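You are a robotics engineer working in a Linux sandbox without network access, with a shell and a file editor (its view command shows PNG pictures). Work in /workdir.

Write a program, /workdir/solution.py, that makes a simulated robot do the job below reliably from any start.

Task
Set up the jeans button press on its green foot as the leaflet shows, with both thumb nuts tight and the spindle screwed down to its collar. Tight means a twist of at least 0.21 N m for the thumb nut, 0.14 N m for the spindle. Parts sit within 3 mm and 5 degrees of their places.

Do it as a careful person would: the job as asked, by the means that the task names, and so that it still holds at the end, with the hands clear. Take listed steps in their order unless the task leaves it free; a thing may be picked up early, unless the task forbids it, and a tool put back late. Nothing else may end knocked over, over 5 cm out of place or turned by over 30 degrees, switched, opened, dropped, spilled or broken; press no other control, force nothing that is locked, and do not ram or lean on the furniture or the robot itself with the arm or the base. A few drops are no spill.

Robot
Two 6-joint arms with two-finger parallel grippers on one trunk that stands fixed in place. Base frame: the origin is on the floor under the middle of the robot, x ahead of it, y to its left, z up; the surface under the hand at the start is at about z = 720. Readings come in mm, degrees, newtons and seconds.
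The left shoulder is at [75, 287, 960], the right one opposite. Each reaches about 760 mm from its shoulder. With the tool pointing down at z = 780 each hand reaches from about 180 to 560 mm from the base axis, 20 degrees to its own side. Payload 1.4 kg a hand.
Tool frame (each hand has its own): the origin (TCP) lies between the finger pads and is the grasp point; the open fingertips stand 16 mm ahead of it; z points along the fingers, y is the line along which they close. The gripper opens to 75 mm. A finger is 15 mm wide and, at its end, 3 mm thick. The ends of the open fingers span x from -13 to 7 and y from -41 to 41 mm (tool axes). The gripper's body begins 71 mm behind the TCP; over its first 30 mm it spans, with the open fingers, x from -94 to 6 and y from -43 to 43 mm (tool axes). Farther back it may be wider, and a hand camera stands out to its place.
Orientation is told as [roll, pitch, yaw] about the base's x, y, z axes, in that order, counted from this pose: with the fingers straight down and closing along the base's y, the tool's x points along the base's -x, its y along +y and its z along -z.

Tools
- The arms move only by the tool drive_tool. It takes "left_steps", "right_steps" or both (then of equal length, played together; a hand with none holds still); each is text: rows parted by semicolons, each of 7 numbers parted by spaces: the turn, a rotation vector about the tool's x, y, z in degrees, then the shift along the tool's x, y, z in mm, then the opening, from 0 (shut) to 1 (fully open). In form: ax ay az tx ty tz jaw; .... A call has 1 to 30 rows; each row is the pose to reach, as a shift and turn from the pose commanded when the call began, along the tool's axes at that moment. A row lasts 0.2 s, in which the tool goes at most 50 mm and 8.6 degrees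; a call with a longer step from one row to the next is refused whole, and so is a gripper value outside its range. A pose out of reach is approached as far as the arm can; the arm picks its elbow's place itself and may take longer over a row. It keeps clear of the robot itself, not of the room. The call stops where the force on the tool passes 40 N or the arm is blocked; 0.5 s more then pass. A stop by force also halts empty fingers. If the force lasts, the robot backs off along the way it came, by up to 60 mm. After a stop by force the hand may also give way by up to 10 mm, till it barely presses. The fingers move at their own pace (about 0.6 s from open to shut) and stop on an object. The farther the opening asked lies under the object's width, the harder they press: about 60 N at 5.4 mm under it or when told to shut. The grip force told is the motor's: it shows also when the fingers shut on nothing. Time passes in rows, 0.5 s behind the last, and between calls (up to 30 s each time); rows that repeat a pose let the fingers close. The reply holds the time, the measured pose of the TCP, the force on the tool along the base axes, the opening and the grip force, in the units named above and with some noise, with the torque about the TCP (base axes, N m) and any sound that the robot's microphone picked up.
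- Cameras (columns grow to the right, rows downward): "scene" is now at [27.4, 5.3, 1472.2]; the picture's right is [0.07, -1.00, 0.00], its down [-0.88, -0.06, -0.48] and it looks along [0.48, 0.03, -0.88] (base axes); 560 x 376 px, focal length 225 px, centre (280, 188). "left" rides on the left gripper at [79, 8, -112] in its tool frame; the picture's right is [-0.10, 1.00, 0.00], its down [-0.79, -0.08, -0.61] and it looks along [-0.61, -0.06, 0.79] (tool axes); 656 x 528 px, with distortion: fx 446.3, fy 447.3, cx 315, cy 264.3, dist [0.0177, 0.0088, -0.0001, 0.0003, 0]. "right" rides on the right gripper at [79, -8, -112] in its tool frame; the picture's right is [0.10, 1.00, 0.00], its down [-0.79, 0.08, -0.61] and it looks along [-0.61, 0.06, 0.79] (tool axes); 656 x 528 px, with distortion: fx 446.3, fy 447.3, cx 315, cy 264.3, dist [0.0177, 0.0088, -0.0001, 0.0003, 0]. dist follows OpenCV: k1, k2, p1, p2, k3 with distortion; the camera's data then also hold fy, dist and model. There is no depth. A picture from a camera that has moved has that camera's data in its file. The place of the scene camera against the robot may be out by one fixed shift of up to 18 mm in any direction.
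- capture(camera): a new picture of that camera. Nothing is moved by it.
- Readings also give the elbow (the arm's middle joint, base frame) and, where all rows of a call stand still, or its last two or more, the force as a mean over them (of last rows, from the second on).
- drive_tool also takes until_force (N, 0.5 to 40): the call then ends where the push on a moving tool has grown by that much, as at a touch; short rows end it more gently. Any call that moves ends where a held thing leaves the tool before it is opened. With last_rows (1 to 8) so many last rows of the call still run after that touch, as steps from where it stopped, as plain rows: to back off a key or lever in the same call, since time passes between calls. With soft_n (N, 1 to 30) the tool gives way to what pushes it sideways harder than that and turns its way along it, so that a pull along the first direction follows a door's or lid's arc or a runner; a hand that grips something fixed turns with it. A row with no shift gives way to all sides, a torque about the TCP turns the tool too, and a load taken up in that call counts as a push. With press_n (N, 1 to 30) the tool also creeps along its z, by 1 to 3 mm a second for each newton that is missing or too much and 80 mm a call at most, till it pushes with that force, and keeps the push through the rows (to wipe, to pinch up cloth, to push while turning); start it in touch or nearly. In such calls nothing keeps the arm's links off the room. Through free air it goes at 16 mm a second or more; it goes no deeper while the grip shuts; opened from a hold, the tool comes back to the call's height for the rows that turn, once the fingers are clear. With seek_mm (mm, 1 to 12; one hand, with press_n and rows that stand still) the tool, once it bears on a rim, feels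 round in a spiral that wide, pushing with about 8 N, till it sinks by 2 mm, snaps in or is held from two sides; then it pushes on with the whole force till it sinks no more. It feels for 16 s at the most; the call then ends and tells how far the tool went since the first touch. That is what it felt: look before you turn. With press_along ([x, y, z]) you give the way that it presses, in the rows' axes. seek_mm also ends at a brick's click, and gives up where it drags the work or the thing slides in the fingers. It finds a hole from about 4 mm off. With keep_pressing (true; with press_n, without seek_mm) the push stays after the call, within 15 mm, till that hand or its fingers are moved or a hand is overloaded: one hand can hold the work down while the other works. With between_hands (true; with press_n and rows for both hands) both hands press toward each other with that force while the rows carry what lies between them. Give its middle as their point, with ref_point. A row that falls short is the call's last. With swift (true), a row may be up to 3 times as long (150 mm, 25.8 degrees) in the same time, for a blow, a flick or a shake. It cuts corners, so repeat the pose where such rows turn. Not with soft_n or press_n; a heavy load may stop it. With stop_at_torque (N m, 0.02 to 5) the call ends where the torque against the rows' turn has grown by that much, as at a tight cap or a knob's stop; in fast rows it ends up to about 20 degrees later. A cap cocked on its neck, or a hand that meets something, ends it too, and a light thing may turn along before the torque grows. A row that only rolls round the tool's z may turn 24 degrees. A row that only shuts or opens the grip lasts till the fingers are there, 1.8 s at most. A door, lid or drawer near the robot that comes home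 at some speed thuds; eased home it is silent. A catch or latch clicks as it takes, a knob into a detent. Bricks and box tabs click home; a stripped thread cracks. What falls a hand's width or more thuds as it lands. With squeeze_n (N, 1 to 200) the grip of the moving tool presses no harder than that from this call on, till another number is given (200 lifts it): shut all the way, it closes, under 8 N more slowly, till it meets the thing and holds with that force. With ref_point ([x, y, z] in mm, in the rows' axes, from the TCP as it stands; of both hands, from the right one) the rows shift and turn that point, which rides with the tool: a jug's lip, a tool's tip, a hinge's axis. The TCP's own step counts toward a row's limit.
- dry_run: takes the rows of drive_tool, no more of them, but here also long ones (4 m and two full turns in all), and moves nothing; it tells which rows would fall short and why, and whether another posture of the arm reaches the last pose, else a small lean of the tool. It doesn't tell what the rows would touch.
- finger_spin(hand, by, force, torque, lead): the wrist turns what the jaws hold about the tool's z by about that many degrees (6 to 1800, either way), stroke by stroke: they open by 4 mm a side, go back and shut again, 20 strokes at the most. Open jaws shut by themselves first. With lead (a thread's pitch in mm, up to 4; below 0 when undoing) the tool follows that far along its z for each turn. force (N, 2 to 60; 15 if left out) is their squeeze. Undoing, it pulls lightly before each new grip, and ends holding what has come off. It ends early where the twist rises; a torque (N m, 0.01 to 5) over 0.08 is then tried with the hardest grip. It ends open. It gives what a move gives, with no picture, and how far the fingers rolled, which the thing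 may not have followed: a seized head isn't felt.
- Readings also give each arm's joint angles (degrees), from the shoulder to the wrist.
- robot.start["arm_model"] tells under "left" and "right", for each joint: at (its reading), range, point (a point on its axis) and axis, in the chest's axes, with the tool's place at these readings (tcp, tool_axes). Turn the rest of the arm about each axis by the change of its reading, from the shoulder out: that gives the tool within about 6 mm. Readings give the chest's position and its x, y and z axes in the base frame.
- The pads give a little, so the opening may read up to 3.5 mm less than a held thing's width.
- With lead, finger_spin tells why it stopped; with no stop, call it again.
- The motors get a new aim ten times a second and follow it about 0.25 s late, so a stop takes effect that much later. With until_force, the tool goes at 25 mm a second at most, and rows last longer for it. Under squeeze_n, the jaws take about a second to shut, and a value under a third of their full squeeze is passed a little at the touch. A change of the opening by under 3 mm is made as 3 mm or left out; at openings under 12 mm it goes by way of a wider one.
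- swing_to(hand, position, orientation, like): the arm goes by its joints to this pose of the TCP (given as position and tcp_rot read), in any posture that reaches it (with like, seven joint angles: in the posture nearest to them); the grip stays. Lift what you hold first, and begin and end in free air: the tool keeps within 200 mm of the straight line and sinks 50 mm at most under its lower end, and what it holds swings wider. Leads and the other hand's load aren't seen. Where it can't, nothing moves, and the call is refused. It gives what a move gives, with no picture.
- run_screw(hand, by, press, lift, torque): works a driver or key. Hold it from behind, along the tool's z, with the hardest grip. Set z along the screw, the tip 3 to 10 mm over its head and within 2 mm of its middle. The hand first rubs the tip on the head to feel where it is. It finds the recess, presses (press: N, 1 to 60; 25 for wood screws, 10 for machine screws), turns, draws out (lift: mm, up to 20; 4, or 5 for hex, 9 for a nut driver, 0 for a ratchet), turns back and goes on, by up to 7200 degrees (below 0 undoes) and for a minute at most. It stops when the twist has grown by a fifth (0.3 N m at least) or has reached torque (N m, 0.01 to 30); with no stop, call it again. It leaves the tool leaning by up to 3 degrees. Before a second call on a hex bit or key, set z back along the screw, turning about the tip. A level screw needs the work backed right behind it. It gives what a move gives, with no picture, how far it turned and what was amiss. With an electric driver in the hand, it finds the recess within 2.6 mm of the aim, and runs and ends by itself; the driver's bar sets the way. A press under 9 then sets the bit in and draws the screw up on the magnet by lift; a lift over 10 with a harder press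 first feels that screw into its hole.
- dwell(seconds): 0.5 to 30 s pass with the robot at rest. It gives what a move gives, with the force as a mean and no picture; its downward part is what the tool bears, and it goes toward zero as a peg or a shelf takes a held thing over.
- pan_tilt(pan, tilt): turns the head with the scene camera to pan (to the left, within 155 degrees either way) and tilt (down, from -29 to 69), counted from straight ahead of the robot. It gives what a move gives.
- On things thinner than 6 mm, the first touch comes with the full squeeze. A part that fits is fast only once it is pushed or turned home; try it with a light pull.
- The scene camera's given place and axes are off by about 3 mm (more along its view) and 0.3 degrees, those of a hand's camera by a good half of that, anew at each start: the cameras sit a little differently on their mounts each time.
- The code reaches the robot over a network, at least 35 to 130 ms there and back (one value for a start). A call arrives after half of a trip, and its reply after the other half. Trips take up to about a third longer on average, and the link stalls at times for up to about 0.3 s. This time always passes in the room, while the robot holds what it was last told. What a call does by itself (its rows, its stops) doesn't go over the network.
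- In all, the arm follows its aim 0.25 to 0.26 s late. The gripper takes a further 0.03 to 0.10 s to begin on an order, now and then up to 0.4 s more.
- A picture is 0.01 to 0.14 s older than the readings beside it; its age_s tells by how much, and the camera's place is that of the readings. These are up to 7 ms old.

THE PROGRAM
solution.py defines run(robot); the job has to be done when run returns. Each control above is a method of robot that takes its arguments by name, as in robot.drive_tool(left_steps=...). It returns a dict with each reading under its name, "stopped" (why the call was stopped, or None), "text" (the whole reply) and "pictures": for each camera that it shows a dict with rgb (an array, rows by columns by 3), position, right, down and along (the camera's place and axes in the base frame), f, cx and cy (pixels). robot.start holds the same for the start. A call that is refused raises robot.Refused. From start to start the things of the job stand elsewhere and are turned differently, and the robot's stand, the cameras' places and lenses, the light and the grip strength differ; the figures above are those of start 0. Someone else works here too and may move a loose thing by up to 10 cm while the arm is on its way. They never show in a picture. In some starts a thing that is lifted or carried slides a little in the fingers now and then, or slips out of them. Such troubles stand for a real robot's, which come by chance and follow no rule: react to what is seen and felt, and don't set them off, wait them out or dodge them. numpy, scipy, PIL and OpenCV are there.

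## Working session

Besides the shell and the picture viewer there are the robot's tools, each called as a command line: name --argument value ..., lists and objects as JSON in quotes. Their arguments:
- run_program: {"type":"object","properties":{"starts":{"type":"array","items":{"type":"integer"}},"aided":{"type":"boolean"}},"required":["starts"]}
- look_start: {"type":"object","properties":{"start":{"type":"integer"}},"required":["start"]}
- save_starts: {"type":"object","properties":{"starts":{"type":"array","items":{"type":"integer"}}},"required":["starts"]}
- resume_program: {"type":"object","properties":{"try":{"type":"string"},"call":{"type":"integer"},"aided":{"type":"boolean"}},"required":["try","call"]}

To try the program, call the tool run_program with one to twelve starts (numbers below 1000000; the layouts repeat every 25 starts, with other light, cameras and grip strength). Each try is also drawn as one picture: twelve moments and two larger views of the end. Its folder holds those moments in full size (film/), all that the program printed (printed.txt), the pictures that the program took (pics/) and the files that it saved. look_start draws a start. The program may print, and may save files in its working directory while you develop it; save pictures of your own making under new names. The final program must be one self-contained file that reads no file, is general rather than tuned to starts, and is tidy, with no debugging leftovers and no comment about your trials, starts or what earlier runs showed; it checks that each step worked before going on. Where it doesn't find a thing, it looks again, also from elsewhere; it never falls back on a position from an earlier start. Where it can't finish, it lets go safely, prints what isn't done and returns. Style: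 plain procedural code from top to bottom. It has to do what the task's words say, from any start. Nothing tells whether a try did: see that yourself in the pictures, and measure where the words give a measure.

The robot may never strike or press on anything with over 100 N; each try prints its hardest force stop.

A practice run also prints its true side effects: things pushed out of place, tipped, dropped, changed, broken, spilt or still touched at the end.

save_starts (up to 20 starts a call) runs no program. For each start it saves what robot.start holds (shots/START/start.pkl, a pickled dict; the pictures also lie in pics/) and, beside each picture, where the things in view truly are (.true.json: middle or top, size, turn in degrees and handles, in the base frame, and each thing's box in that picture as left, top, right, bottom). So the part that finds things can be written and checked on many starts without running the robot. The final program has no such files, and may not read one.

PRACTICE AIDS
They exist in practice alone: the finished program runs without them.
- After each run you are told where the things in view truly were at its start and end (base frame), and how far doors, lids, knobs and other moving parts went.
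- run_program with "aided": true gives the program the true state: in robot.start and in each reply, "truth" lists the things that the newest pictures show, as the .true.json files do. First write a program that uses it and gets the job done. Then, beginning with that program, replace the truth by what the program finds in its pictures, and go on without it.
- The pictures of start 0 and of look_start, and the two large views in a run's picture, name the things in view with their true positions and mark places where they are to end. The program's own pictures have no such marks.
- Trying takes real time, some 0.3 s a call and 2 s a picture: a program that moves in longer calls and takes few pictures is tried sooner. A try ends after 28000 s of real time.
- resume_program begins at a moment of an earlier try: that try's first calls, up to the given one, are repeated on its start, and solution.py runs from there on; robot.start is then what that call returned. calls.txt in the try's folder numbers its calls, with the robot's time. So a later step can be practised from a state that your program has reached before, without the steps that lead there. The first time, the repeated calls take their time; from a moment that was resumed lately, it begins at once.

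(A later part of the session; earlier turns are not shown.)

```bash
cd /workdir; cat src/d_survey.py src/e_calib.py src/f_motion.py
```

```text
# ---------------------------------------------------------------- finding things with the head camera

def blobs(view):
    """The coloured patches within the arms' range: their colour, middle and area in square mm."""
    tint = view['tint']
    red = tint['red'] > 0.3
    for colour, mask in (('green', tint['green'] > 0.4), ('red', red),
                         ('warm', (tint['wood'] > 0.3) & (grown(red.astype(np.uint8), 2) == 0))):
        closed = cv2.morphologyEx(mask.astype(np.uint8), cv2.MORPH_CLOSE, np.ones((3, 3), np.uint8))
        _, _, stats, middles = cv2.connectedComponentsWithStats(closed)
        for area, pixel in zip(stats[1:, 4], middles[1:]):
            middle = onto_level(view, pixel, TABLE + 15)
            scale = np.linalg.norm(middle - view['camera'][:3, 3]) / view['f'][0]
            if middle[0] > 150 and min(np.hypot(*(middle - arm_base(hand))[:2]) for hand in SIDE) < 820:
                yield colour, middle, area * scale ** 2


# What a patch may be: name, colour, least and most area, turn after which it looks the same.
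SIGHTS = [('foot', 'green', 6000, 26000, 180), ('bridge', 'green', 1200, 9000, 180), ('sleeve', 'red', 150, 2600, 0),
          ('nut', 'warm', 150, 2200, 0), ('full block', 'warm', 3500, 18000, 360),
          ('plate on rest', 'warm', 250, 6000, 180)]


def sightings(view, shrink=1):
    """What a view shows of the kit, the best likeness first: (likeness, name, place)."""
    seen = []
    for colour, middle, area in blobs(view):
        for name, wanted, least, most, period in SIGHTS:
            if colour != wanted or not least < area < most:
                continue
            likeness, place = search(view, MODELS[name], flat(*middle[:2], TABLE), (12 if period else 3) * shrink,
                                     range(0, max(period, 1), 15), shrink)
            if period and likeness > 0.5:
                likeness, place = search(view, MODELS[name], place, 2 * shrink, range(-9, 10, 3), shrink)
            seen.append((likeness, name, place))
    kept = []
    for sight in sorted(seen, key=lambda s: -s[0]):
        if sight[0] > 0.55 and all(apart(sight[2], other[2]) > 24 for other in kept):
            kept.append(sight)
    return kept


CELL = 5.0
MAP_CORNER, MAP_SIZE = np.array([0.0, -900.0]), (200, 360)


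def cells(points):
    return np.clip(np.round((points[..., :2] - MAP_CORNER) / CELL).astype(int), 0, np.array(MAP_SIZE) - 1)


def map_surroundings(view, known):
    """Distance maps to the low and to the tall things that are no part of the job: trays, cards and walls."""
    grey = view['rgb'].mean(2)
    lines = cv2.morphologyEx(grey, cv2.MORPH_BLACKHAT, np.ones((5, 5), np.uint8)) > 7
    bare = (grey > 105) & (np.ptp(view['rgb'], axis=2) < 22) & ~lines
    for model, place in known:
        bare |= grown(silhouette(view, model, place), 5) > 0
    bare = cv2.morphologyEx(bare.astype(np.uint8), cv2.MORPH_OPEN, np.ones((9, 9), np.uint8))
    ground = np.c_[np.indices(MAP_SIZE).reshape(2, -1).T * CELL + MAP_CORNER, np.full(np.prod(MAP_SIZE), TABLE)]
    free = sample(bare, project(view, apply(inv(view['camera']), ground)).reshape(*MAP_SIZE, 2))
    own = [place[:2, 3] for _, place in known] + [(x, y) for x in (0, 300) for y in (-400, 400)]
    cv2.fillConvexPoly(free, cv2.convexHull(cells(np.array(own))[:, ::-1].astype(np.int32)), 1)
    labels = cv2.connectedComponents(free, connectivity=4)[1]
    _, labels, stats, _ = cv2.connectedComponentsWithStats((labels != labels[tuple(cells(known[0][1][:2, 3]))]).astype(np.uint8))
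    tall = (stats[:, 2:4].max(1) * CELL > 300)[labels] & (labels > 0)
    return [cv2.distanceTransform((~mask).astype(np.uint8), cv2.DIST_L2, 5) * CELL for mask in (labels > 0, tall)]


# ---------------------------------------------------------------- where the hands truly are

# The unknown errors: for each arm six joint offsets and the camera's seat, then the foot's x, y, yaw and z.
OFFSETS = {'left': slice(0, 6), 'right': slice(12, 18)}
SEATS = {'left': slice(6, 12), 'right': slice(18, 24)}
ERROR_SIZES = np.r_[np.tile([0.8, 0.8, 1.2, 2.2, 1.3, 2.7, 1.7, 1.7, 2.2, 0.22, 0.22, 0.22], 2), 14, 14, 3, 2]
GIVE = np.array([0, 0.04, 0, 0.55, 0.2, 0.1])   # degrees for each N m, not shown in the readings


def sag(hand, q):
    """How far the joints give under the arm's weight and its load."""
    T, axes, points = chain(hand, q)
    centres = np.array([(points[1] + points[2]) / 2, (points[2] + points[3]) / 2, points[3], points[4],
                        points[4] + 70 * T[:3, 2], apply(T, [79, 0, -112]), T[:3, 3]])
    masses = np.array([1.3, 1.0, 0.45, 0.4, 0.65, 0.08, STATE['load'][hand]])
    levers = np.cross(axes[:, None], centres[None] - points[:, None])[..., 2]
    return -9.81e-3 * GIVE * ((levers * (np.arange(6)[:, None] <= [1, 2, 3, 4, 5, 5, 5])) @ masses)


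def read_pose(hand):
    reply = STATE['reply']
    R = Rotation.from_euler('xyz', reply[hand + '_tcp_rot'], degrees=True).as_matrix()
    return pose(R @ DOWN, reply[hand + '_position'])


def true_joints(hand, read):
    q = joints(hand, read)
    return q + STATE['errors'][OFFSETS[hand]] + sag(hand, q)


def read_joints(hand, T):
    q = joints(hand, T) - STATE['errors'][OFFSETS[hand]]
    return q - sag(hand, q)


def tool(hand):
    return chain(hand, true_joints(hand, read_pose(hand)))[0]


def mount(hand):
    return STATE['mount'][hand] @ twist(STATE['errors'][SEATS[hand]])


def foot_place():
    x, y, yaw, z = STATE['errors'][24:]
    return STATE['foot'] @ flat(x, y, z, yaw)


def swings(axes, points, T):
    """How T moves, in its own frame, for each degree about each of the axes."""
    return np.r_[T[:3, :3].T @ np.radians(np.cross(axes, T[:3, 3] - points)).T, T[:3, :3].T @ axes.T]


def solve_errors():
    """Finds the errors with which all pictures of the foot agree best."""
    for step in range(4):
        normal = np.diag(1 / ERROR_SIZES ** 2)
        pull = -normal @ STATE['errors']
        foot = foot_place()
        for hand, q, seen, info in STATE['foot views']:
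            T, axes, points = chain(hand, q + STATE['errors'][OFFSETS[hand]])
            camera = T @ mount(hand)
            by_joints = swings(axes, points, foot)
            J = np.zeros((6, 28))
            J[:, OFFSETS[hand]] = by_joints
            J[:, SEATS[hand]] = np.c_[np.r_[foot[:3, :3].T @ camera[:3, :3], np.zeros((3, 3))],
                                      swings(camera[:3, :3].T, camera[:3, 3], foot)]
            J[[0, 1, 5, 2], [24, 25, 26, 27]] = -1
            miss = untwist(inv(foot) @ camera @ seen)
            noise = 0.08 ** 2 * by_joints @ by_joints.T + np.diag([0.2, 0.2, 0.2, 0.05, 0.05, 0.05]) ** 2
            weight = np.linalg.inv(np.linalg.inv(info + 1e-4 * np.eye(6)) + noise)
            if step > 1:
                weight /= 1 + miss @ weight @ miss / 30
            normal += J.T @ weight @ J
            pull -= J.T @ weight @ miss
        STATE['errors'] = STATE['errors'] + np.linalg.solve(normal, pull)


def look(hand):
    """A view from the hand's camera, placed where the camera truly is."""
    STATE['reply'] = STATE['robot'].dwell(seconds=0.5)
    view = prepare(STATE['robot'].capture(camera=hand)['pictures'][hand])
    view['joints'] = true_joints(hand, view['camera'] @ inv(STATE['mount'][hand]))
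    view['tool'] = chain(hand, view['joints'])[0]
    view['camera'] = view['tool'] @ mount(hand)
    view['hand'], view['hidden'] = hand, grown(finger_mask(view, mount(hand), gap_of(hand)), 6)
    keep(hand, view)  #D
    return view



# ---------------------------------------------------------------- moving

FULL_GAP = 75.0
FRICTION = np.array([0.17, 0.8, 0.55, 0.45, 0.5, 0.42])   # degrees by which a moving joint trails its command
STIFFNESS = np.array([1.4, 1.4, 1.4, 0.2, 0.2, 0.2])       # N m for each degree


def gap_of(hand):
    return STATE['reply'][hand + '_finger_gap']


def line(A, B, step=30.0):
    """Poses on the straight way from A to B."""
    way = untwist(inv(A) @ B)
    count = int(max(1, np.ceil(np.linalg.norm(way[:3]) / step - 0.01), np.ceil(np.linalg.norm(way[3:]) / 6.5)))
    return [A @ twist(way * (i + 1) / count) for i in range(count)]


def lag(hand):
    return joints(hand, STATE['command'][hand]) - joints(hand, read_pose(hand))


def drive(hand, commands, gap=None, **options):
    """Sends poses as the motors read them. Returns why the robot stopped early, or None."""
    STATE['gap'][hand] = STATE['gap'][hand] if gap is None else float(np.clip(gap, 0, FULL_GAP))
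    poses = []
    for command in commands:
        last = poses[-1] if poses else STATE['command'][hand]
        way = untwist(inv(last) @ command)
        poses += line(last, command) if np.linalg.norm(way[:3]) > 48 or np.linalg.norm(way[3:]) > 8.3 else [command]
    while poses:
        start, rows = STATE['command'][hand], []
        while poses and len(rows) < 30 and not (rows and np.linalg.norm(rows[-1][3:]) > 165):
            rows.append(untwist(inv(start) @ poses.pop(0)))
        text = '; '.join(' '.join('%.4f' % v for v in (*row[3:], *row[:3], STATE['gap'][hand] / FULL_GAP)) for row in rows)
        reply = STATE['reply'] = STATE['robot'].drive_tool(**{hand + '_steps': text}, **options)
        STATE['command'][hand] = start @ twist(rows[-1])
        trace(hand, options)  #D
        if reply['stopped'] or 'short by' in reply['text']:
            STATE['command'][hand], STATE['strain'][hand] = read_pose(hand), np.zeros(6)
            STATE['adrift'] = set(SIDE)
            say('  STOP', reply['stopped'], extra(reply)[:170])  #D
            return reply['stopped'] or 'a pose was out of reach'
    return None


def strain(hand, q, force):
    """How far the commands have to lead the joints for the tool to push with this force."""
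    T, axes, points = chain(hand, q)
    return np.cross(axes, T[:3, 3] - points) @ force / 1000 / STIFFNESS


def follow(hand, path, gap=None, force=(0, 0, 0), learn=0.0):
    """Leads the tool through true poses, with each joint's command ahead by its friction and by the force."""
    last, command = joints(hand, read_pose(hand)), joints(hand, STATE['command'][hand]) - STATE['strain'][hand]
    way, commands = np.zeros(6), []
    for T, push in zip(path, np.broadcast_to(force, (len(path), 3))):
        q = read_joints(hand, T)
        if q[2] < min(JOINT_LOW[2] - 3, last[2] - 1):
            return 'a pose is out of reach'
        moves = np.abs(q - last) > 0.04
        way[moves], last[moves] = np.sign(q - last)[moves], q[moves]
        lead = STATE['bias'][hand] + strain(hand, q, [0, 0, 9.81 * STATE['load'][hand]]) + FRICTION * way
        command = np.where(way != 0, last + lead, command)
        pushing = strain(hand, q, push)
        commands.append(chain(hand, command + pushing)[0])
    STATE['strain'][hand] = pushing
    stopped = drive(hand, commands, gap)
    if not stopped:
        STATE['bias'][hand] += learn * np.abs(way) * np.clip(last - joints(hand, read_pose(hand)), -3, 3)
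    return stopped


def glide(hand, path, gap=None, learn=0.3):
    """A move through free air. What is missed at its end corrects the next commands."""
    stopped = follow(hand, path, gap, learn=learn)
    if stopped:
        raise Trouble('the %s hand was stopped: %s' % (hand, stopped))


def move(hand, goal, gap=None, step=30.0):
    glide(hand, line(tool(hand), goal, step), gap)


def pose_error(T, goal, point):
    """How far a point that rides with the tool lies from its goal, and with less weight how far the tool is turned."""
    return np.r_[apply(goal, point) - apply(T, point), untwist(goal @ inv(T))[3:] * [0.15, 0.15, 0.7]]


def miss(hand, goal, point):
    return np.linalg.norm(np.delete(pose_error(tool(hand), goal, point), 2))


def sparing(hand, goal, point):
    """A pose that puts the point where goal does, but leaves alone the joints with play where they are nearly right."""
    now, q = true_joints(hand, read_pose(hand)), joints(hand, goal)
    free = np.ones(6, bool)
    for joint, near in ((0, 0.3), (4, 0.15), (5, 0.3)):
        if abs(q[joint] - now[joint]) < near:
            q[joint], free[joint] = now[joint], False
            T, axes, points = chain(hand, q)
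            rates = np.c_[np.radians(np.cross(axes, apply(T, point) - points)), axes * [0.15, 0.15, 0.7]]
            q[free] += np.linalg.lstsq(rates[free].T, pose_error(T, goal, point), rcond=1e-3)[0]
    return chain(hand, q)[0]


def come_down(hand, goal, point=(0, 0, 0), tolerance=0.8, tries=4):
    """Comes down to goal from just above, again until it hits: only so does friction repeat itself."""
    for attempt in range(tries):
        end = sparing(hand, goal, point)
        above = raised(hand, end, end[2, 3] + 10)
        glide(hand, line(tool(hand), above, 10) + line(above, end, 2.5), learn=0.7 if attempt == 0 else 0.5)
        if miss(hand, goal, point) < tolerance and abs(tool(hand)[2, 3] - goal[2, 3]) < 2.2:
            break
    say('    down', attempt, apply(tool(hand), point) - apply(goal, point), round(np.linalg.norm(untwist(inv(goal) @ tool(hand))[3:]), 2))  #D


def resync(hand):
    """After a stop the commanded pose is unknown, so it is set anew. Only in free air."""
    if hand in STATE['adrift']:
        T = read_pose(hand)
        angles = Rotation.from_matrix(T[:3, :3] @ DOWN).as_euler('xyz', degrees=True)
        try:
            STATE['reply'] = STATE['robot'].swing_to(hand=hand, position=T[:3, 3].tolist(), orientation=angles.tolist())
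        except STATE['robot'].Refused:
            say('  swing refused')  #D
            return
        STATE['command'][hand], STATE['bias'][hand], STATE['strain'][hand] = T, np.zeros(6), np.zeros(6)
        STATE['adrift'].discard(hand)


def raised(hand, T, z):
    """The pose at height z or above, shifted and tilted as far as the joints and the robot's body demand."""
    T = flat(z=max(0, z - T[2, 3])) @ T
    inward = apply(flat(yaw=heading(hand, T[:3, 3])), [-8, 0, 0])
    for _ in range(15):
        if joints(hand, T)[2] < JOINT_LOW[2] + 6:
            T = flat(*inward) @ T
        elif off_body(hand, T) < 20:
            T = flat(x=6) @ T
    q, offsets = joints(hand, T), STATE['errors'][OFFSETS[hand]]
    q[3:5] = np.clip(q, JOINT_LOW + offsets - 1, JOINT_HIGH + offsets + 1)[3:5]
    return chain(hand, q)[0]


def clear_height():
    """With the TCP this high, an empty hand passes over everything."""
    return TABLE + (245 if 'spindle' in fitted_names() else 170)


def travel(hand, goal, gap=None, higher=0.0):
    """Goes up, over by the joints and down to the goal."""
    z = clear_height() + higher
    here = tool(hand)
    up, over = raised(hand, here, z), raised(hand, goal, z)
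    path = line(here, up) if up[2, 3] > here[2, 3] + 3 else []
    if hand in STATE['adrift']:
        if path:
            follow(hand, path)
        resync(hand)
        up = raised(hand, tool(hand), z)
        path = line(tool(hand), up)
    a, b = joints(hand, up), joints(hand, over)
    count = int(np.ceil(max(np.abs(b - a).max() / 5, np.linalg.norm(up[:3, 3] - over[:3, 3]) / 35, 1)))
    for share in np.arange(1, count + 1) / count:
        path.append(raised(hand, chain(hand, a + (b - a) * share)[0], z - 5))
    if over[2, 3] > goal[2, 3] + 1:
        path += line(over, goal)
    glide(hand, path, gap)


def rest_pose(hand):
    return pose(aim(0, 25), [300, 340 * SIDE[hand], 1090])


def parked(hand):
    return np.linalg.norm(tool(hand)[:3, 3] - rest_pose(hand)[:3, 3]) < 40


def park(hand):
    """Takes the hand out of the head camera's view and the other hand's way."""
    if not parked(hand):
        travel(hand, rest_pose(hand), higher=40)
        STATE['adrift'].add(hand)


def set_fingers(hand, gap, squeeze=None):
    options = {} if squeeze is None else dict(squeeze_n=squeeze)
    drive(hand, [STATE['command'][hand]] * 2, gap, **options)
```

```bash
cd /workdir; cat src/g_plan.py src/h_find.py
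```

```text
# ---------------------------------------------------------------- choosing a grip

# below: how far the part hangs under its origin. pin: how much of that goes into a hole.
# period: the turn after which it looks the same (0: any). rims: the heights over its seat at which it has to
# find a hole or a post. pitch: of its thread. tight: the twist that it needs, in N m.
# squeeze, turning: the grip for carrying and for turning it, in N. step: the turn between readings of the twist.
PARTS = {
    'die': dict(below=13, pin=13, period=0, squeeze=200, mass=0.08, rims=(12.5,)),
    'sleeve': dict(below=0, pin=0, period=0, squeeze=15, mass=0.02, rims=(98, 70)),
    'plate': dict(below=12, pin=0, period=180, squeeze=200, mass=0.5, rims=(62, 33.5)),
    'bridge': dict(below=0, pin=0, period=180, squeeze=200, mass=0.55, rims=(29,)),
    'nut': dict(below=0, pin=0, period=0, squeeze=30, mass=0.07, rims=(11,),
                pitch=1.25, tight=0.21, turning=45, step=30),
    'spindle': dict(below=45, pin=45, period=60, squeeze=200, mass=0.12, rims=(45,),
                    pitch=1.5, tight=0.14, turning=9, step=15),
}


def grip(name, width, tip, period=0, shift=0.0, roll=0.0):
    """A way to hold a part: its width there, the fingertips' height over its origin, the turn after which the
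    grip fits again, how far it lies toward the part's near end and how far the tool leans sideways."""
    return dict(name=name, width=width, tip=tip, period=period, shift=shift, roll=roll, release=5 + abs(roll) / 2)


GRIPS = {g['name']: g for g in (grip('die', 28, 3), grip('sleeve', 26, 23), grip('plate', 32, 0, 180),
                                grip('bridge', 32, 4, 180), grip('nut', 28, 5.5), grip('spindle', 46, 22, 60))}
# These serve for a part that lies too far for the usual grip.
FAR_GRIPS = [grip('bridge', 28, 19), grip('plate', 32, 0, 180, shift=48), grip('plate', 32, 0, 180, shift=57),
             grip('plate', 35, 1.5, 180, roll=24), grip('plate', 35, 1.5, 180, roll=-24), grip('sleeve', 26, 28, shift=4)]
THREAD = 8.0   # the height over their seats at which the nuts and the spindle meet their threads
PAD_MIDDLE = np.array([0.0, 0.0, 8.0])
SPARE_GAP = 18.0
TILTS = range(5, 56, 5)


def gripper_points(gap):
    """Points on the surface of the fingers, the body, the wrist and the camera, in the tool's frame."""
    if gap not in STATE['clouds']:
        points = []
        for z in np.linspace(16, -58, 22):
            back = np.interp(-z, [-16, -13.5, 5, 26, 42, 55], [-4, -7, -22, -40, -60, -94])
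            front = np.interp(-z, [-16, -12], [4, 7])
            thick = np.interp(-z, [-16, -2, 15, 22, 36, 58], [3, 4.7, 8, 11, 18, 28])
            for x in np.linspace(back, front, int((front - back) / 5) + 2):
                across = np.linspace(0, thick, int(thick / 5) + 2 if x in (back, front) else 2)
                points += [(x, side * (gap / 2 + y), z) for side in (-1, 1) for y in across]
        points += [(x, y, -58) for x in np.arange(-94, 8, 6) for y in np.arange(-gap / 2, gap / 2, 6)]
        points += [(x, y, z) for z in (-71, -85, -101) for x in np.linspace(-94, 6, 15) for y in np.linspace(-43, 43, 13)
                   if x in (-94, 6) or abs(y) == 43]
        points += [(-44 + 36 * np.cos(a), 36 * np.sin(a), z) for z in range(-110, -210, -12) for a in np.arange(0, 6.2, 0.3)]
        points += [(x, y, -108) for x in range(0, 66, 7) for y in (-16, -8, 0, 8, 16)]
        points += [(x, y, z) for x in range(64, 104, 7) for y in range(-24, 25, 8) for z in (-102, -118, -134)]
        STATE['clouds'][gap] = np.array(points, float)
    return STATE['clouds'][gap]


def beside(points, p):
    """How far points lie to the side of a prism."""
    return np.hypot(*np.maximum(np.abs(points[:, :2] - p['at']) - p['core'], 0).T) - p['radius']


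def distance_to(points, things):
    return np.min([beside(apply(inv(place), points), p) for model, place in things for p in model], axis=0)


def clearance(T, gap, things):
    """The least distance between the gripper at T and the things, or the table beyond the fingertips."""
    local = gripper_points(round(gap))
    points = apply(T, local)
    low, tall = (distances[tuple(cells(points).T)] for distances in STATE['surroundings'])
    least = min(points[local[:, 2] < -40, 2].min() - TABLE - 4, np.maximum(low, points[:, 2] - TABLE - 45).min(), tall.min() - 8)
    for model, place in things:
        top = place[2, 3] + max(p['z'][1] for p in model)
        near = points[(points[:, 2] < top + 12) & (np.hypot(*(points[:, :2] - place[:2, 3]).T) < 130)]
        if len(near):
            near = apply(inv(place), near)
            for p in model:
                if p['kind'] != 'hole':
                    least = min(least, np.maximum(beside(near, p), near[:, 2] - p['z'][1]).min())
    return least


def grip_pose(how, place, yaw, tilt):
    """The tool's pose that holds the upright part at place."""
    R = aim(0, tilt)
    depth = -min((R @ [4, 0, 16])[2], (R @ [7, 0, 12])[2])
    T = pose(R, [-how['shift'] - (R @ PAD_MIDDLE)[0], 0, how['tip'] + depth])
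    middle = flat(z=7)
    return flat(*place[:3, 3], yaw) @ middle @ pose(about(0, how['roll']), [0, 0, 0]) @ inv(middle) @ T


def ease(hand, T, rise, gap, things):
    """Rates a tool pose, with the way up from it: 0 where it can't be used, 1 where all is roomy."""
    spare = min(room(hand, T), room(hand, flat(z=rise) @ T))
    if spare <= 0:
        return 0.0
    free = clearance(T, gap, things)
    return float(ramp(spare, -8, 24) * ramp(free, 0.5, 4) * ramp(free, -20, 8))


def behind_post(hand, T, place):
    """Whether a post hides a part at place from the hand's camera."""
    ray = apply(inv(foot_place()), np.linspace(place[:3, 3], apply(T, STATE['mount'][hand][:3, 3]), 20))
    ray = ray[(ray[:, 2] < STUD_TOP) & (np.hypot(*(ray - ray[0])[:, :2].T) > 25)]
    return bool((np.hypot(np.abs(ray[:, 0]) - POST_X, ray[:, 1]) < 17).any())


def best_yaw(hand, how, place, tilt, rise, spare_gap, things):
    """The easiest way to hold a part at place with this tilt: (ease, yaw)."""
    rated = []
    for yaw in yaw_of(place) + np.arange(0, 360, how['period'] or 10):
        off = abs(wrap(yaw - heading(hand, place[:3, 3])))
        T = grip_pose(how, place, yaw, tilt)
        rating = ease(hand, T, rise, how['width'] + spare_gap, things) if off < 135 else 0
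        if rating and not how['period'] and behind_post(hand, T, place):
            rating *= 0.3
        rated.append((rating * (1 - off / 600), yaw))
    return max(rated)


def stroke_range(hand, how, place, tilt, rise, things):
    """The widest range of yaws through which the hand can turn a part at place: (from, to), clockwise."""
    best, start = (0, 0), None
    for yaw in heading(hand, place[:3, 3]) + np.arange(110, -111, -10):
        if ease(hand, grip_pose(how, place, yaw, tilt), rise, how['width'] + 14, things) < 0.4:
            start = None
        else:
            start = yaw if start is None else start
            best = max(best, (start, yaw), key=lambda r: r[0] - r[1])
    return best


def grips_for(name):
    """Each grip for a part, with each hand and tilt. The usual grip is rated best, and so is a small tilt."""
    return [dict(name=name, how=how, hand=hand, tilt=tilt, ease=(1 if how is GRIPS[name] else 0.35) * (1 - abs(tilt - 15) / 120))
            for how in [GRIPS[name]] + FAR_GRIPS if how['name'] == name for hand in SIDE for tilt in TILTS]


def ways_to_seat(name, seat):
    """The grips with which the part can be put on its seat, with their ease and the tool's yaw there."""
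    rise, things, seat, ways = PARTS[name]['rims'][0] + 15, press_things() + loose_things(), foot_place() @ seat, []
    for way in grips_for(name):
        how, hand, tilt = way['how'], way['hand'], way['tilt']
        if name == 'nut':
            yaw, last = stroke_range(hand, how, seat, tilt, rise, things)
            rating = float(ramp(yaw - last, 30, 130) * ramp(yaw - last, -900, 220))
        elif how is GRIPS[name] or name == 'plate':
            free = dict(how, period=0) if name == 'spindle' else how
            rating, yaw = best_yaw(hand, free, flat(z=3) @ seat, tilt, rise, how['release'], things)
        else:
            continue
        if rating:
            ways.append(dict(way, ease=way['ease'] * rating, seat_yaw=yaw))
    return ways


def plan_grip(place, ways):
    """The best of these ways for a part that lies at place, with the tool's yaw there. None if there is none."""
    things = press_things() + loose_things(but=place)
    best = dict(ease=0.0)
    for way in sorted(ways, key=lambda way: -way['ease']):
        if way['ease'] > best['ease']:
            rating, yaw = best_yaw(way['hand'], way['how'], place, way['tilt'], PARTS[way['name']]['below'] + 25, SPARE_GAP, things)
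            if rating * way['ease'] > best['ease']:
                best = dict(way, ease=rating * way['ease'], yaw=yaw)
    return best if best['ease'] else None


def free_spots(name):
    """Places on the table with room around them for this part, those within easy reach of both hands first."""
    need = 105 if PARTS[name]['period'] == 180 else 55
    spots = np.array([(x, y, TABLE) for x in range(290, 560, 20) for y in range(-400, 401, 20)], float)
    spare = np.minimum(STATE['surroundings'][0][tuple(cells(spots).T)], distance_to(spots, press_things() + loose_things()))
    cost = np.hypot(spots[:, 0] - 360, spots[:, 1] / 2) + 6 * np.maximum(need - spare, 0)
    return [flat(*spots[i, :2], TABLE + PARTS[name]['below']) for i in np.argsort(cost) if spare[i] > need - 25]


def plan_relay(name, place, ways):
    """A way to bring a part to a spot on the table from which one of these ways works. None if there is none."""
    plans = [plan_grip(place, [way for way in grips_for(name) if way['how'] is how]) for how in [GRIPS[name]] + FAR_GRIPS]
    things = press_things() + loose_things(but=place)
    for plan in sorted(filter(None, plans), key=lambda p: -p['ease']):
        hand, how = plan['hand'], plan['how']
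        held = inv(grip_pose(how, place, plan['yaw'], plan['tilt'])) @ place
        spots = [spot for spot in free_spots(name) if apart(spot, flat(*arm_base(hand))) < 540]
        for spot in spots[:40:4]:
            for yaw in heading(hand, spot[:3, 3]) + np.array([0, -30, 30, -60, 60, -90, 90]):
                T = grip_pose(how, spot, yaw, plan['tilt'])
                if ease(hand, T, 40, how['width'] + SPARE_GAP, things) > 0.6:
                    onward = plan_grip(T @ held, ways)
                    if onward and onward['ease'] > 0.5 * max(way['ease'] for way in ways):
                        return dict(plan, spot=T @ held, seat_yaw=yaw)
    return None


def viewpoint(hand, point, yaw, tilt, z):
    """A tool pose at height z from which the camera sees point just beyond the fingertips."""
    R = aim(yaw, tilt)
    seat = STATE['mount'][hand]
    ray, eye = R @ seat[:3, :3] @ [0, -0.22, 1], R @ seat[:3, 3]
    return pose(R, point - eye + ray * (z + eye[2] - point[2]) / ray[2])


def best_viewpoint(hand, point, yaw, tilt, z):
    """The viewpoint within reach that is nearest to this yaw and tilt."""
    ahead = heading(hand, point)
    options = [(abs(wrap(y - yaw)) + 2 * abs(t - tilt), y, t) for y in [yaw, *(ahead + np.arange(-90, 91, 15))]
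               for t in range(0, 45, 5)]
    for _, y, t in sorted(options):
        T = viewpoint(hand, point, y, t, z)
        if room(hand, T) > 8 and clearance(T, FULL_GAP, []) > 12:
            return T
    return None



# ---------------------------------------------------------------- what stands where

KIT = {'bridge': 1, 'sleeve': 2, 'nut': 2, 'full block': 1, 'plate on rest': 1}
HEAD_POSES = ((0, 58), (22, 52), (-22, 52), (0, 66))


def fitted_names():
    return [name for name, _ in STATE['fitted']]


def press_things():
    """The foot and the parts that are on it, as (model, place)."""
    foot = foot_place()
    return [(MODELS['foot'], foot)] + [(MODELS[name], foot @ seat) for name, seat in STATE['fitted']]


def loose_things(but=None):
    """The things on the table as (model, place), but for the part at one place."""
    return [(MODELS[name], place) for _, name, place in STATE['loose'] + STATE['astray']
            if but is None or apart(place, but) > 15 or 'block' in name]


def head_view(pan, tilt):
    for hand in SIDE:
        park(hand)
    if STATE['head'] != (pan, tilt):
        STATE['reply'], STATE['head'] = STATE['robot'].pan_tilt(pan=pan, tilt=tilt), (pan, tilt)
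    view = prepare(STATE['robot'].capture(camera='scene')['pictures']['scene'])
    view['camera'] = STATE['head shift'] @ view['camera']
    keep('scene', view)  #D
    return view


def best_kit(seen):
    """The likeliest sightings of the things that are not yet on the press."""
    seen = [s for s in sorted(seen, key=lambda s: -s[0]) if np.abs(apply(inv(foot_place()), s[2][:3, 3])[:2] / [100, 50]).max() > 1]
    return [s for name, count in KIT.items() for s in [s for s in seen if s[1] == name][:count - fitted_names().count(name)]]


def note(view, shrink):
    """Notes the loose things in a view. Those out of its sight, as behind the press, stay as they were noted."""
    press = np.max([silhouette(view, model, place) for model, place in press_things()], axis=0)
    unseen = grown(press, 2 * shrink) | view['hidden']

    def in_sight(place):
        point = apply(inv(view['camera']) @ place, [(0, 0, 10)])
        column, row = project(view, point)[0].round().astype(int)
        return point[0, 2] > 0 and 8 < row < press.shape[0] - 8 and 8 < column < press.shape[1] - 8 and not unseen[row, column]

    seen = [s for s in sightings(view, shrink) if in_sight(s[2])]
    kept = [s for s in STATE['loose'] if not in_sight(s[2]) and all(apart(s[2], new[2]) > 24 for new in seen)]
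    STATE['loose'] = best_kit(seen + [(0.9 * likeness, name, place) for likeness, name, place in kept])
    say('survey', *['%s %.2f %s' % (n[:6], l, T[:2, 3].round()) for l, n, T in STATE['loose']])  #D


def forget(place):
    for kind in ('loose', 'astray'):
        STATE[kind][:] = [s for s in STATE[kind] if apart(s[2], place) > 24]


def look_at(point, z):
    """A view of a point from the hand that is nearer to it, or None."""
    for hand in sorted(SIDE, key=lambda hand: np.linalg.norm(point - arm_base(hand))):
        T = best_viewpoint(hand, point, heading(hand, point), 10, z)
        if T is not None:
            park(other(hand))
            travel(hand, T, FULL_GAP)
            return look(hand)
    return None


def views():
    """Views of the table with how far to shrink them: from the head, then from the hands, first behind the press."""
    for pan, tilt in HEAD_POSES:
        yield head_view(pan, tilt), 1
    x, y = foot_place()[:2, 3]
    for point in [(x + 110, y + 60), (x + 110, y - 60)] + [(x, y) for y in (300, 0, -300) for x in (300, 540)]:
        view = look_at(np.array([*point, TABLE]), TABLE + 260)
        if view:
            yield view, 4


def survey(wanted):
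    """Looks round until the wanted thing shows. Returns the places of such things."""
    for view, shrink in views():
        note(view, shrink)
        places = [place for _, name, place in STATE['loose'] if name == wanted]
        if places:
            return places
    raise Trouble('it is nowhere to be seen')


def see_foot(hand, first):
    """Measures the foot with the hand's camera and adds that to the calibration."""
    view = look(hand)
    _, place = search(view, MODELS['foot'], foot_place(), 120 if first else 40, (-6, 0, 6) if first else (0,), 4)
    found = fit(view, MODELS['foot'], place, [30, 30, 30, 8, 8, 8], reaches=(20, 14, 10, 6, 4, 3, 2))
    say('  foot', hand, round(found['share'], 2), found['good'], untwist(inv(foot_place()) @ found['place']))  #D
    if found['share'] < 0.5 or found['good'] < 80:
        return False
    STATE['foot views'].append((hand, view['joints'] - STATE['errors'][OFFSETS[hand]],
                                inv(view['camera']) @ found['place'], found['info']))
    solve_errors()
    return True


def calibrate(hand):
    """Looks at the foot from several sides, which tells where the hand and its camera truly are."""
    good = 0
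    for swing, tilt, higher in ((0, 15, 30), (-35, 35, 0), (-75, 10, 0), (-20, 0, 20), (35, 35, 0), (75, 10, 0),
                                (0, 25, 60), (-50, 20, 60), (50, 20, 60), (0, 35, 20)):
        middle = apply(foot_place(), [0, 0, 25])
        T = best_viewpoint(hand, middle, heading(hand, middle) + swing, tilt, clear_height() + higher)
        if T is not None and good < 6:
            try:
                travel(hand, T, FULL_GAP)
            except Trouble:
                continue
            good += see_foot(hand, good == 0)
    park(hand)
    if good < 3:
        raise Trouble('the %s camera does not make out the foot' % hand)


def find_foot():
    for pan, tilt in HEAD_POSES:
        view = head_view(pan, tilt)
        seen = sightings(view)
        feet = [place for _, name, place in seen if name == 'foot']
        if feet:
            break
    else:
        raise Trouble('the foot is nowhere to be seen')
    STATE['foot'] = feet[0]
    kit = [(MODELS['foot'], STATE['foot'])] + [(MODELS[name], place) for _, name, place in best_kit(seen)]
    STATE['surroundings'] = map_surroundings(view, kit)
    for hand in SIDE:
        calibrate(hand)
    STATE['head shift'] = flat(*(foot_place()[:2, 3] - STATE['foot'][:2, 3]))
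    view['camera'] = STATE['head shift'] @ view['camera']
    STATE['surroundings'] = map_surroundings(view, [(model, STATE['head shift'] @ place) for model, place in kit])
    note(view, 1)
    say('errors', STATE['errors'], 'foot', foot_place()[:3, 3])  #D
```

```bash
cd /workdir; cat src/i_take.py src/j_put.py
```

```text
# ---------------------------------------------------------------- taking a part

# What a part is seen as while it waits in its holder: for the head camera, for the hand's, and its place in it.
HOLDERS = {'die': ('full block', 'full block', flat(DIE_X, 0, BLOCK_TOP)),
           'spindle': ('full block', 'block with spindle', flat(SPINDLE_X, 0, COLLAR_Z)),
           'plate': ('plate on rest', 'plate on rest', flat(z=REST_TOP))}


def holder(name):
    return HOLDERS[name] if name in HOLDERS and not STATE['astray'] else (name, name, flat())


def upper(name):
    """A part's model without the pin or shank that sticks in a hole."""
    return [p for p in MODELS[name] if p['z'][1] > 0 or p['kind'] == 'under']


def post_mask(view, place):
    """The mask of the view, widened by a post that stands between the camera and place."""
    hidden, eye = view['hidden'].copy(), view['camera']
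    for post in (foot_place() @ flat(side * POST_X) for side in (-1, 1)):
        if 20 < apart(post, place) and apart(post, eye) < apart(place, eye) and apply(inv(eye) @ post, [0, 0, 110])[2] > 25:
            hidden |= grown(silhouette(view, POST, post), 5)
    return hidden


def hiding(view, place, things):
    """The mask of the view, widened by the things that stand between the camera and place."""
    hidden = view['hidden'].copy()
    eye = view['camera']
    for model, where in things:
        if apart(where, place) > 40 and apart(where, eye) < apart(place, eye) and apply(inv(eye), where[:3, 3])[2] > 90:
            hidden |= grown(silhouette(view, model, where), 3)
    return hidden


def find_near(view, model, expected, span, yaws, sigma, things):
    """The better of two fits: one from the expected place, one from where the colours look most like the model."""
    likeness, start = search(view, model, expected, span, yaws, 4 if span > 40 and len(yaws) > 1 else 2)
    fits = [fit(view, model, T, sigma, reaches=(12, 8, 6, 4, 3, 2), hidden=hiding(view, T, things)) for T in (start, expected)]
    found = max(fits, key=lambda f: f['good'] * f['share'])
    say('  near', round(likeness, 2), [(round(float(f["share"]), 2), f["good"]) for f in fits], found['place'][:3, 3], untwist(inv(expected) @ found['place']))  #D
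    if likeness + found['share'] < 1 or found['share'] < 0.4 or found['good'] < 25:
        raise Trouble('it is not where it was seen')
    return found['place']


def locate(hand, name, expected, span):
    """Measures and notes the place of a part that stands on the table or in its holder, near where it is expected."""
    view, period = look(hand), PARTS[name]['period']
    noted_as, seen_as, inside = holder(name)
    notes, expected = STATE['astray' if STATE['astray'] else 'loose'], expected @ inv(inside)
    forget(expected)
    things, turns = press_things() + loose_things(), period or seen_as != name
    place = find_near(view, MODELS[seen_as], expected, span, (-8, -4, 0, 4, 8) if turns else (0,),
                      [8, 8, 2.5, 0.3, 0.3, 5 if turns else 0.01], things)
    notes.append((1.0, noted_as, place))
    if seen_as == name:
        return place
    yaws = {0: (0,), 60: range(-30, 30, 10), 180: (-4, 0, 4)}[period]
    part = find_near(view, upper(name), place @ inside, 16, yaws, [2, 2, 1, 0.3, 0.3, 5 if period else 0.01], things)
    return part if name == 'plate' else place @ inside @ flat(yaw=yaw_of(inv(place @ inside) @ part))


def holds(plan):
    hand = plan['hand']
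    return STATE['reply'][hand + '_gripper_force'] > 2 and abs(gap_of(hand) - plan['how']['width'] + 1) < 5.5


def in_hand(view, plan, sigma):
    """Measures how the part lies in the tool's frame, also after it has slid."""
    if not holds(plan):
        raise Trouble('it is not in the fingers')
    name, held = plan['name'], plan['held']
    place = view['tool'] @ held
    hidden = post_mask(view, place)
    turning = sigma * (0.7 if PARTS[name]['period'] else 0.01)
    best = fit(view, MODELS[name], place, [sigma] * 3 + [0.7 * sigma] * 2 + [turning], reaches=(8, 6, 4, 3, 2), hidden=hidden)
    if best['share'] < 0.6:
        for drop, pivot in ((3, 0), (7, 0), (11, 0), (15, 0), (0, 6), (0, -6), (7, 6), (7, -6), (0, 14), (0, -14)):
            start = flat(z=-drop) @ view['tool'] @ twist([0, 0, 0, 0, pivot, 0]) @ held
            found = fit(view, MODELS[name], start, [3, 3, 3, 3, 3, turning], reaches=(12, 8, 6, 4, 3, 2), hidden=hidden)
            if found['good'] > max(1.15 * best['good'] + 5, 25):
                best = found
    plan['held'] = inv(view['tool']) @ best['place']
    say('  in hand', name, round(best['share'], 2), best['good'], untwist(inv(held) @ plan['held']), 'y', plan['held'][1, 3].round(1))  #D


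def pick_up(plan, place, attempt):
    """Looks at the part from near by, grips it and lifts it. Notes its pose in the tool's frame."""
    name, hand, how = plan['name'], plan['hand'], plan['how']
    unturned = yaw_of(place)
    middle = (place @ inv(holder(name)[2]))[:3, 3] + [0, 0, 15]
    T = best_viewpoint(hand, middle, plan['yaw'] + (0, 25, -25)[attempt % 3], 5, clear_height())
    if T is None:
        raise Trouble('no hand can look at it')
    park(other(hand))
    travel(hand, T, FULL_GAP)
    place = locate(hand, name, place, 60)
    things = press_things() + loose_things(but=place)
    rating, yaw = best_yaw(hand, how, place, plan['tilt'], PARTS[name]['below'] + 25, SPARE_GAP, things)
    plan['yaw'] = yaw if rating else plan['yaw']
    goal = grip_pose(how, place, plan['yaw'], plan['tilt'])
    if room(hand, goal) < -6:
        raise Trouble('it is out of reach')
    travel(hand, raised(hand, goal, goal[2, 3] + 42), higher=-25)
    place = locate(hand, name, flat(*place[:3, 3], unturned) if name == 'spindle' else place, 24)
    if how['period']:
        plan['yaw'] = yaw_of(place) + how['period'] * round((plan['yaw'] - yaw_of(place)) / how['period'])
    goal = grip_pose(how, place, plan['yaw'], plan['tilt'])
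    move(hand, flat(z=22) @ goal, how['width'] + SPARE_GAP)
    come_down(hand, goal, PAD_MIDDLE, 1.2)
    if apart(tool(hand), goal) > 6 or tool(hand)[2, 3] > goal[2, 3] + 4.5:
        raise Trouble('the fingers did not get round it')
    STATE['plan'] = plan
    set_fingers(hand, 0, PARTS[name]['squeeze'])
    plan['held'] = inv(tool(hand)) @ place
    say('  gripped', gap_of(hand), STATE['reply'][hand + '_gripper_force'], untwist(inv(goal) @ tool(hand)))  #D
    if not holds(plan):
        raise Trouble('the fingers shut beside it')
    STATE['load'][hand] = PARTS[name]['mass']
    if holder(name)[0] == name:
        forget(place)
    move(hand, flat(z=PARTS[name]['below'] + 22) @ tool(hand), step=8)
    in_hand(look(hand), plan, 2)


def take(name, seat, attempt):
    """Picks the part up so that it can go on its seat. One that lies badly is first set down elsewhere."""
    for _ in range(2):
        wanted, _, inside = holder(name)
        places = [place for _, _, place in STATE['astray']] or [place @ inside for place in survey(wanted)]
        ways = ways_to_seat(name, seat)
        plans = [(plan_grip(place, ways), place) for place in places]
        if not any(plan for plan, _ in plans) and name != 'spindle':
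            plans = [(plan_relay(name, place, ways), place) for place in places]
        if not any(plan for plan, _ in plans):
            break
        plan, place = max((pair for pair in plans if pair[0]), key=lambda pair: pair[0]['ease'])
        say('plan', {k: v for k, v in plan.items() if k not in ('how', 'spot')}, list(plan['how'].values())[1:], *([plan['spot'][:2, 3]] if 'spot' in plan else []))  #D
        pick_up(plan, place, attempt)
        if 'spot' not in plan:
            plan['seat'] = seat
            return plan
        set_down(plan, plan['spot'])
    raise Trouble('no hand can take it to its place')


# ---------------------------------------------------------------- putting a part on the press

# Sliding a leaning part over its rim until it drops in. Each stage: the lean, the shift along the slide,
# the height over the rim, the push along the slide, the push down, and the wiggle about the vertical.
SLIDE = np.array([(10, -3.5, 4, 0, 0, 0), (10, -3.5, -0.5, 0, 3, 0), (10, 1.5, -3, 2.5, 3, 0), (7, 1.5, -4, 2.5, 3, 2),
                  (0, 0.5, -7, 1.2, 3, 0)])


def on_press(name, seat):
    """A fitted part's prisms. But for the bridge, the parts sit loosely, so they only hide the foot."""
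    model = moved(MODELS[name], seat[0, 3], seat[2, 3])
    if name == 'bridge':
        return model[:3]
    return [dict(p, kind='cover') for p in model if p['kind'] != 'hole']


def see_press(view, plan, place, sigma):
    """Measures where the foot shows in this view, past the part at place."""
    name, foot = plan['name'], plan['foot']
    model = MODELS['foot'] + [p for fitted, seat in STATE['fitted'] for p in on_press(fitted, seat)]
    shadow = grown(silhouette(view, MODELS[name], place), 4)
    top = (inv(foot) @ place)[2, 3] + MODELS[name][0]['z'][1]
    if name in ('plate', 'sleeve') and top < STUD_TOP - 4:
        for side in (-1, 1):
            shadow &= ~grown(silhouette(view, [rod(side * POST_X, 4, top + 3, STUD_TOP, 'steel')], foot), 5)
    found = fit(view, model, foot, [sigma] * 3 + [0.12, 0.12, 0.15], reaches=(8, 6, 4, 3, 2), hidden=view['hidden'] | shadow)
    say('  press', round(found['share'], 2), found['good'], untwist(inv(foot) @ found['place']))  #D
    if found['share'] > 0.55:
        plan['foot'] = found['place']


def holding_at(plan, yaw=None):
    """The tool's pose with which the held part is on its seat."""
    seat, held = plan['foot'] @ plan['seat'], plan['held']
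    turn_by = (plan['seat_yaw'] if yaw is None else yaw) - yaw_of(seat @ inv(held))
    if PARTS[plan['name']]['period'] == 180:
        turn_by = 180 * round(turn_by / 180)
    return seat @ flat(yaw=turn_by) @ inv(held)


def rise_of(plan):
    """How high the held part is over its seat."""
    return (inv(plan['foot'] @ plan['seat']) @ tool(plan['hand']) @ plan['held'])[2, 3]


def measure(plan, sigma):
    view = look(plan['hand'])
    in_hand(view, plan, 1)
    see_press(view, plan, view['tool'] @ plan['held'], sigma)


def carry(plan, goal):
    """Takes the held part over everything to a pose of the tool."""
    travel(plan['hand'], goal, higher=PARTS[plan['name']]['below'] + plan['how']['tip'])


def bring(plan, rise):
    """Carries the part to a place over its seat from which the hand's camera sees the posts."""
    plan['foot'] = foot_place()
    over = flat(z=rise + 14) @ holding_at(plan)
    aside = over[:2, 1] * 34 * (PARTS[plan['name']]['period'] == 180)
    views = [flat(*(side * aside)) @ over for side in (1, -1)]
    carry(plan, raised(plan['hand'], max(views, key=lambda T: room(plan['hand'], T)), 0))
    measure(plan, 2)


def mouth_of(plan):
    """The point of the held part that first meets the press, in the tool's frame."""
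    return apply(plan['held'], [0, 0, -PARTS[plan['name']]['pin']])


def line_up(plan, rise, looks=2):
    """Holds the part at rise over its seat, in line with it."""
    hand = plan['hand']
    for _ in range(looks):
        come_down(hand, flat(z=rise) @ holding_at(plan), mouth_of(plan), 0.8, 2)
        measure(plan, 0.7)
        off = miss(hand, flat(z=rise) @ holding_at(plan), mouth_of(plan))
        say('   lined', pose_error(tool(hand), flat(z=rise) @ holding_at(plan), mouth_of(plan)))  #D
        if off < 1.3:
            return
    if off > 6:
        raise Trouble('it does not come in line with its place')


def steer(plan, path, force=(0, 0, 0)):
    stopped = follow(plan['hand'], path, force=force)
    if stopped or not holds(plan):
        raise Trouble(stopped or 'it has slipped out of the fingers')


def sink(plan, rise):
    """Goes down toward rise over the seat, in short steps, until it is blocked."""
    start = rise_of(plan)
    levels = np.linspace(start, rise, int(np.ceil(max(start - rise, 1) / 5.5)) + 1)
    for high, low in zip(levels, levels[1:]):
        steer(plan, [flat(z=z) @ holding_at(plan) for z in np.linspace(high, low, 4)[1:]])
        if rise_of(plan) > low + 4:
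            break
    rep(plan, '  sunk to %d' % rise)  #D


def leaning(plan, way, lean, along, rise, yaw=0.0):
    """The tool's pose with which the part leans toward way about its mouth, which lies along way from its seat."""
    T = holding_at(plan)
    mouth = apply(T, mouth_of(plan))
    return pose(turn(lean * np.cross([0, 0, 1], way)) @ about(2, yaw), mouth + along * way + [0, 0, rise]) @ flat(*-mouth) @ T


def resting(name):
    """How high the part comes to rest over its seat before it is turned."""
    return THREAD if 'pitch' in PARTS[name] else 0.0


def slide_ways(plan, rim):
    """The ways in which the part may lean for a slide. Best are roomy ones along the view, where pictures tell least."""
    rated = []
    for yaw in (0, 180) if PARTS[plan['name']]['period'] == 180 else range(0, 360, 45):
        across = yaw_of(plan['foot']) + 90 if PARTS[plan['name']]['period'] == 180 else yaw_of(holding_at(plan))
        way = apply(flat(yaw=across + yaw), [1, 0, 0])
        rating = ease(plan['hand'], leaning(plan, way, SLIDE[0, 0], 0, rim - 4), 18, plan['how']['width'], press_things())
        rated.append((rating * (0.3 + np.cos(np.radians(yaw)) ** 2), way))
    say('  ways', np.array([r for r, _ in rated]) * 10)  #D
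    best = max(rating for rating, _ in rated)
    return [way for rating, way in sorted(rated, key=lambda r: -r[0]) if rating > 0.4 * best]


def slide_in(plan, rim, way):
    """Slides the leaning part over the rim, so that the pin's low edge dips into the hole and is led in."""
    forward, rest = 1 if PARTS[plan['name']]['pin'] else -1, resting(plan['name'])
    come_down(plan['hand'], leaning(plan, way, SLIDE[0, 0], forward * SLIDE[0, 1], rim + SLIDE[0, 2]), mouth_of(plan), 1.2, 2)
    for stage, (start, end) in enumerate(zip(SLIDE, SLIDE[1:])):
        if stage == 3 and rise_of(plan) > max(rim - 3, rest + 3):
            steer(plan, [leaning(plan, way, start[0], 0, rim + z) for z in (0, 4, 8)])
            return False
        path, forces = [], []
        for share in np.arange(1, 9) / 8:
            lean, along, rise, ahead, down, wiggle = start + (end - start) * share
            path.append(leaning(plan, way, lean, forward * along, max(rim + rise, rest - 1), wiggle * np.sin(2 * np.pi * share)))
            forces.append(forward * ahead * way - [0, 0, down])
        steer(plan, path, forces)
        rep(plan, '   slide')  #D
    return True


def pass_rim(plan, rim):
    """Gets the part's mouth past a rim: straight down if it will go, else by sliding it there."""
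    line_up(plan, rim + 4)
    sink(plan, rim - 7)
    if rise_of(plan) < max(rim - 4.5, resting(plan['name']) + 2):
        return
    for way in (slide_ways(plan, rim) * 6)[:6]:
        line_up(plan, rim + 5, 1)
        if slide_in(plan, rim, way):
            return
    raise Trouble('it does not go into its place')


def work_down(plan):
    """Takes the part down to where it rests, and rocks it where it binds."""
    rise = resting(plan['name'])
    ways = [apply(flat(yaw=yaw), [1, 0, 0]) for yaw in range(0, 360, 45)]
    for rock in (0, 1.2, 1.2, 1.8, 1.8, 2.4, 2.4):
        sink(plan, rise - 1)
        level = rise_of(plan) - 2
        steer(plan, [leaning(plan, way, rock, 0, level) for way in ways] + [leaning(plan, ways[0], 0, 0, level)], [0, 0, -4])
        measure(plan, 0.5)
        rep(plan, '  pushed')  #D
        if rise_of(plan) < 1.4 * rise + 2.2:
            return
    raise Trouble('it sticks short of its place')


def let_go(plan, spare_gap):
    """Takes the push off the part, opens the fingers and lifts them clear of it."""
    hand = plan['hand']
    STATE['load'][hand] = 0.0
    follow(hand, [tool(hand)])
    set_fingers(hand, plan['how']['width'] + spare_gap)
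    STATE['plan'] = None
    move(hand, raised(hand, tool(hand), tool(hand)[2, 3] + 25), step=10)


def set_down(plan, spot):
    """Stands the held part on the table."""
    plan.update(foot=spot, seat=flat())
    carry(plan, flat(z=30) @ holding_at(plan))
    in_hand(look(plan['hand']), plan, 2)
    come_down(plan['hand'], flat(z=8) @ holding_at(plan), tolerance=3, tries=2)
    sink(plan, -7)
    place = tool(plan['hand']) @ plan['held']
    let_go(plan, SPARE_GAP)
    STATE['astray'] = [(1.0, plan['name'], flat(*place[:2, 3], spot[2, 3], yaw_of(place)))]
    look(plan['hand'])  #D
    say('  TRUE', truth(plan['name']))  #D


def seen_on_seat(view, plan, rises):
    """Looks in the view for the part at about these heights over its seat. Returns its pose against the seat, or None."""
    name = plan['name']
    see_press(view, plan, flat(z=rises[0]) @ plan['foot'] @ plan['seat'], 1)
    seat, period = plan['foot'] @ plan['seat'], PARTS[name]['period']
    sigma = [1.5, 1.5, 4, 2, 2, {0: 0.01, 60: 8, 180: 1.5}[period]]
    fits = [fit(view, upper(name), seat @ flat(z=rise, yaw=yaw), sigma, reaches=(10, 8, 6, 4, 3, 2), hidden=post_mask(view, seat))
            for rise in rises for yaw in (range(0, 60, 12) if period == 60 else [0])]
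    found = max(fits, key=lambda f: f['share'] * (f['good'] > 15))
    say('  seen', name, round(found['share'], 2), found['good'], untwist(inv(seat) @ found['place']), 'TRUE', [t for t in truth(name) if np.hypot(*(t[0][:2] - seat[:2, 3])) < 30])  #D
    return inv(seat) @ found['place'] if found['share'] > 0.42 and found['good'] > 15 else None


def seen_in_line(plan, rise):
    """The part's pose against its seat, where it has to stand in line with it."""
    for _ in range(2):
        seen = seen_on_seat(look(plan['hand']), plan, [rise])
        if seen is not None and apart(seen, flat()) < 3.5 and lean_of(seen) < 5:
            return seen
    raise Trouble('it is not to be seen in its place')


def put_on(plan):
    """Lowers the held part into its hole or over its posts, and lets go."""
    rims, rest = PARTS[plan['name']]['rims'], resting(plan['name'])
    bring(plan, rims[0] + 4)
    for rim in rims:
        pass_rim(plan, rim)
    work_down(plan)
    let_go(plan, plan['how']['release'])
    if seen_in_line(plan, rest)[2, 3] > 1.4 * rest + 3.5:
        raise Trouble('it stands short of its place')
```

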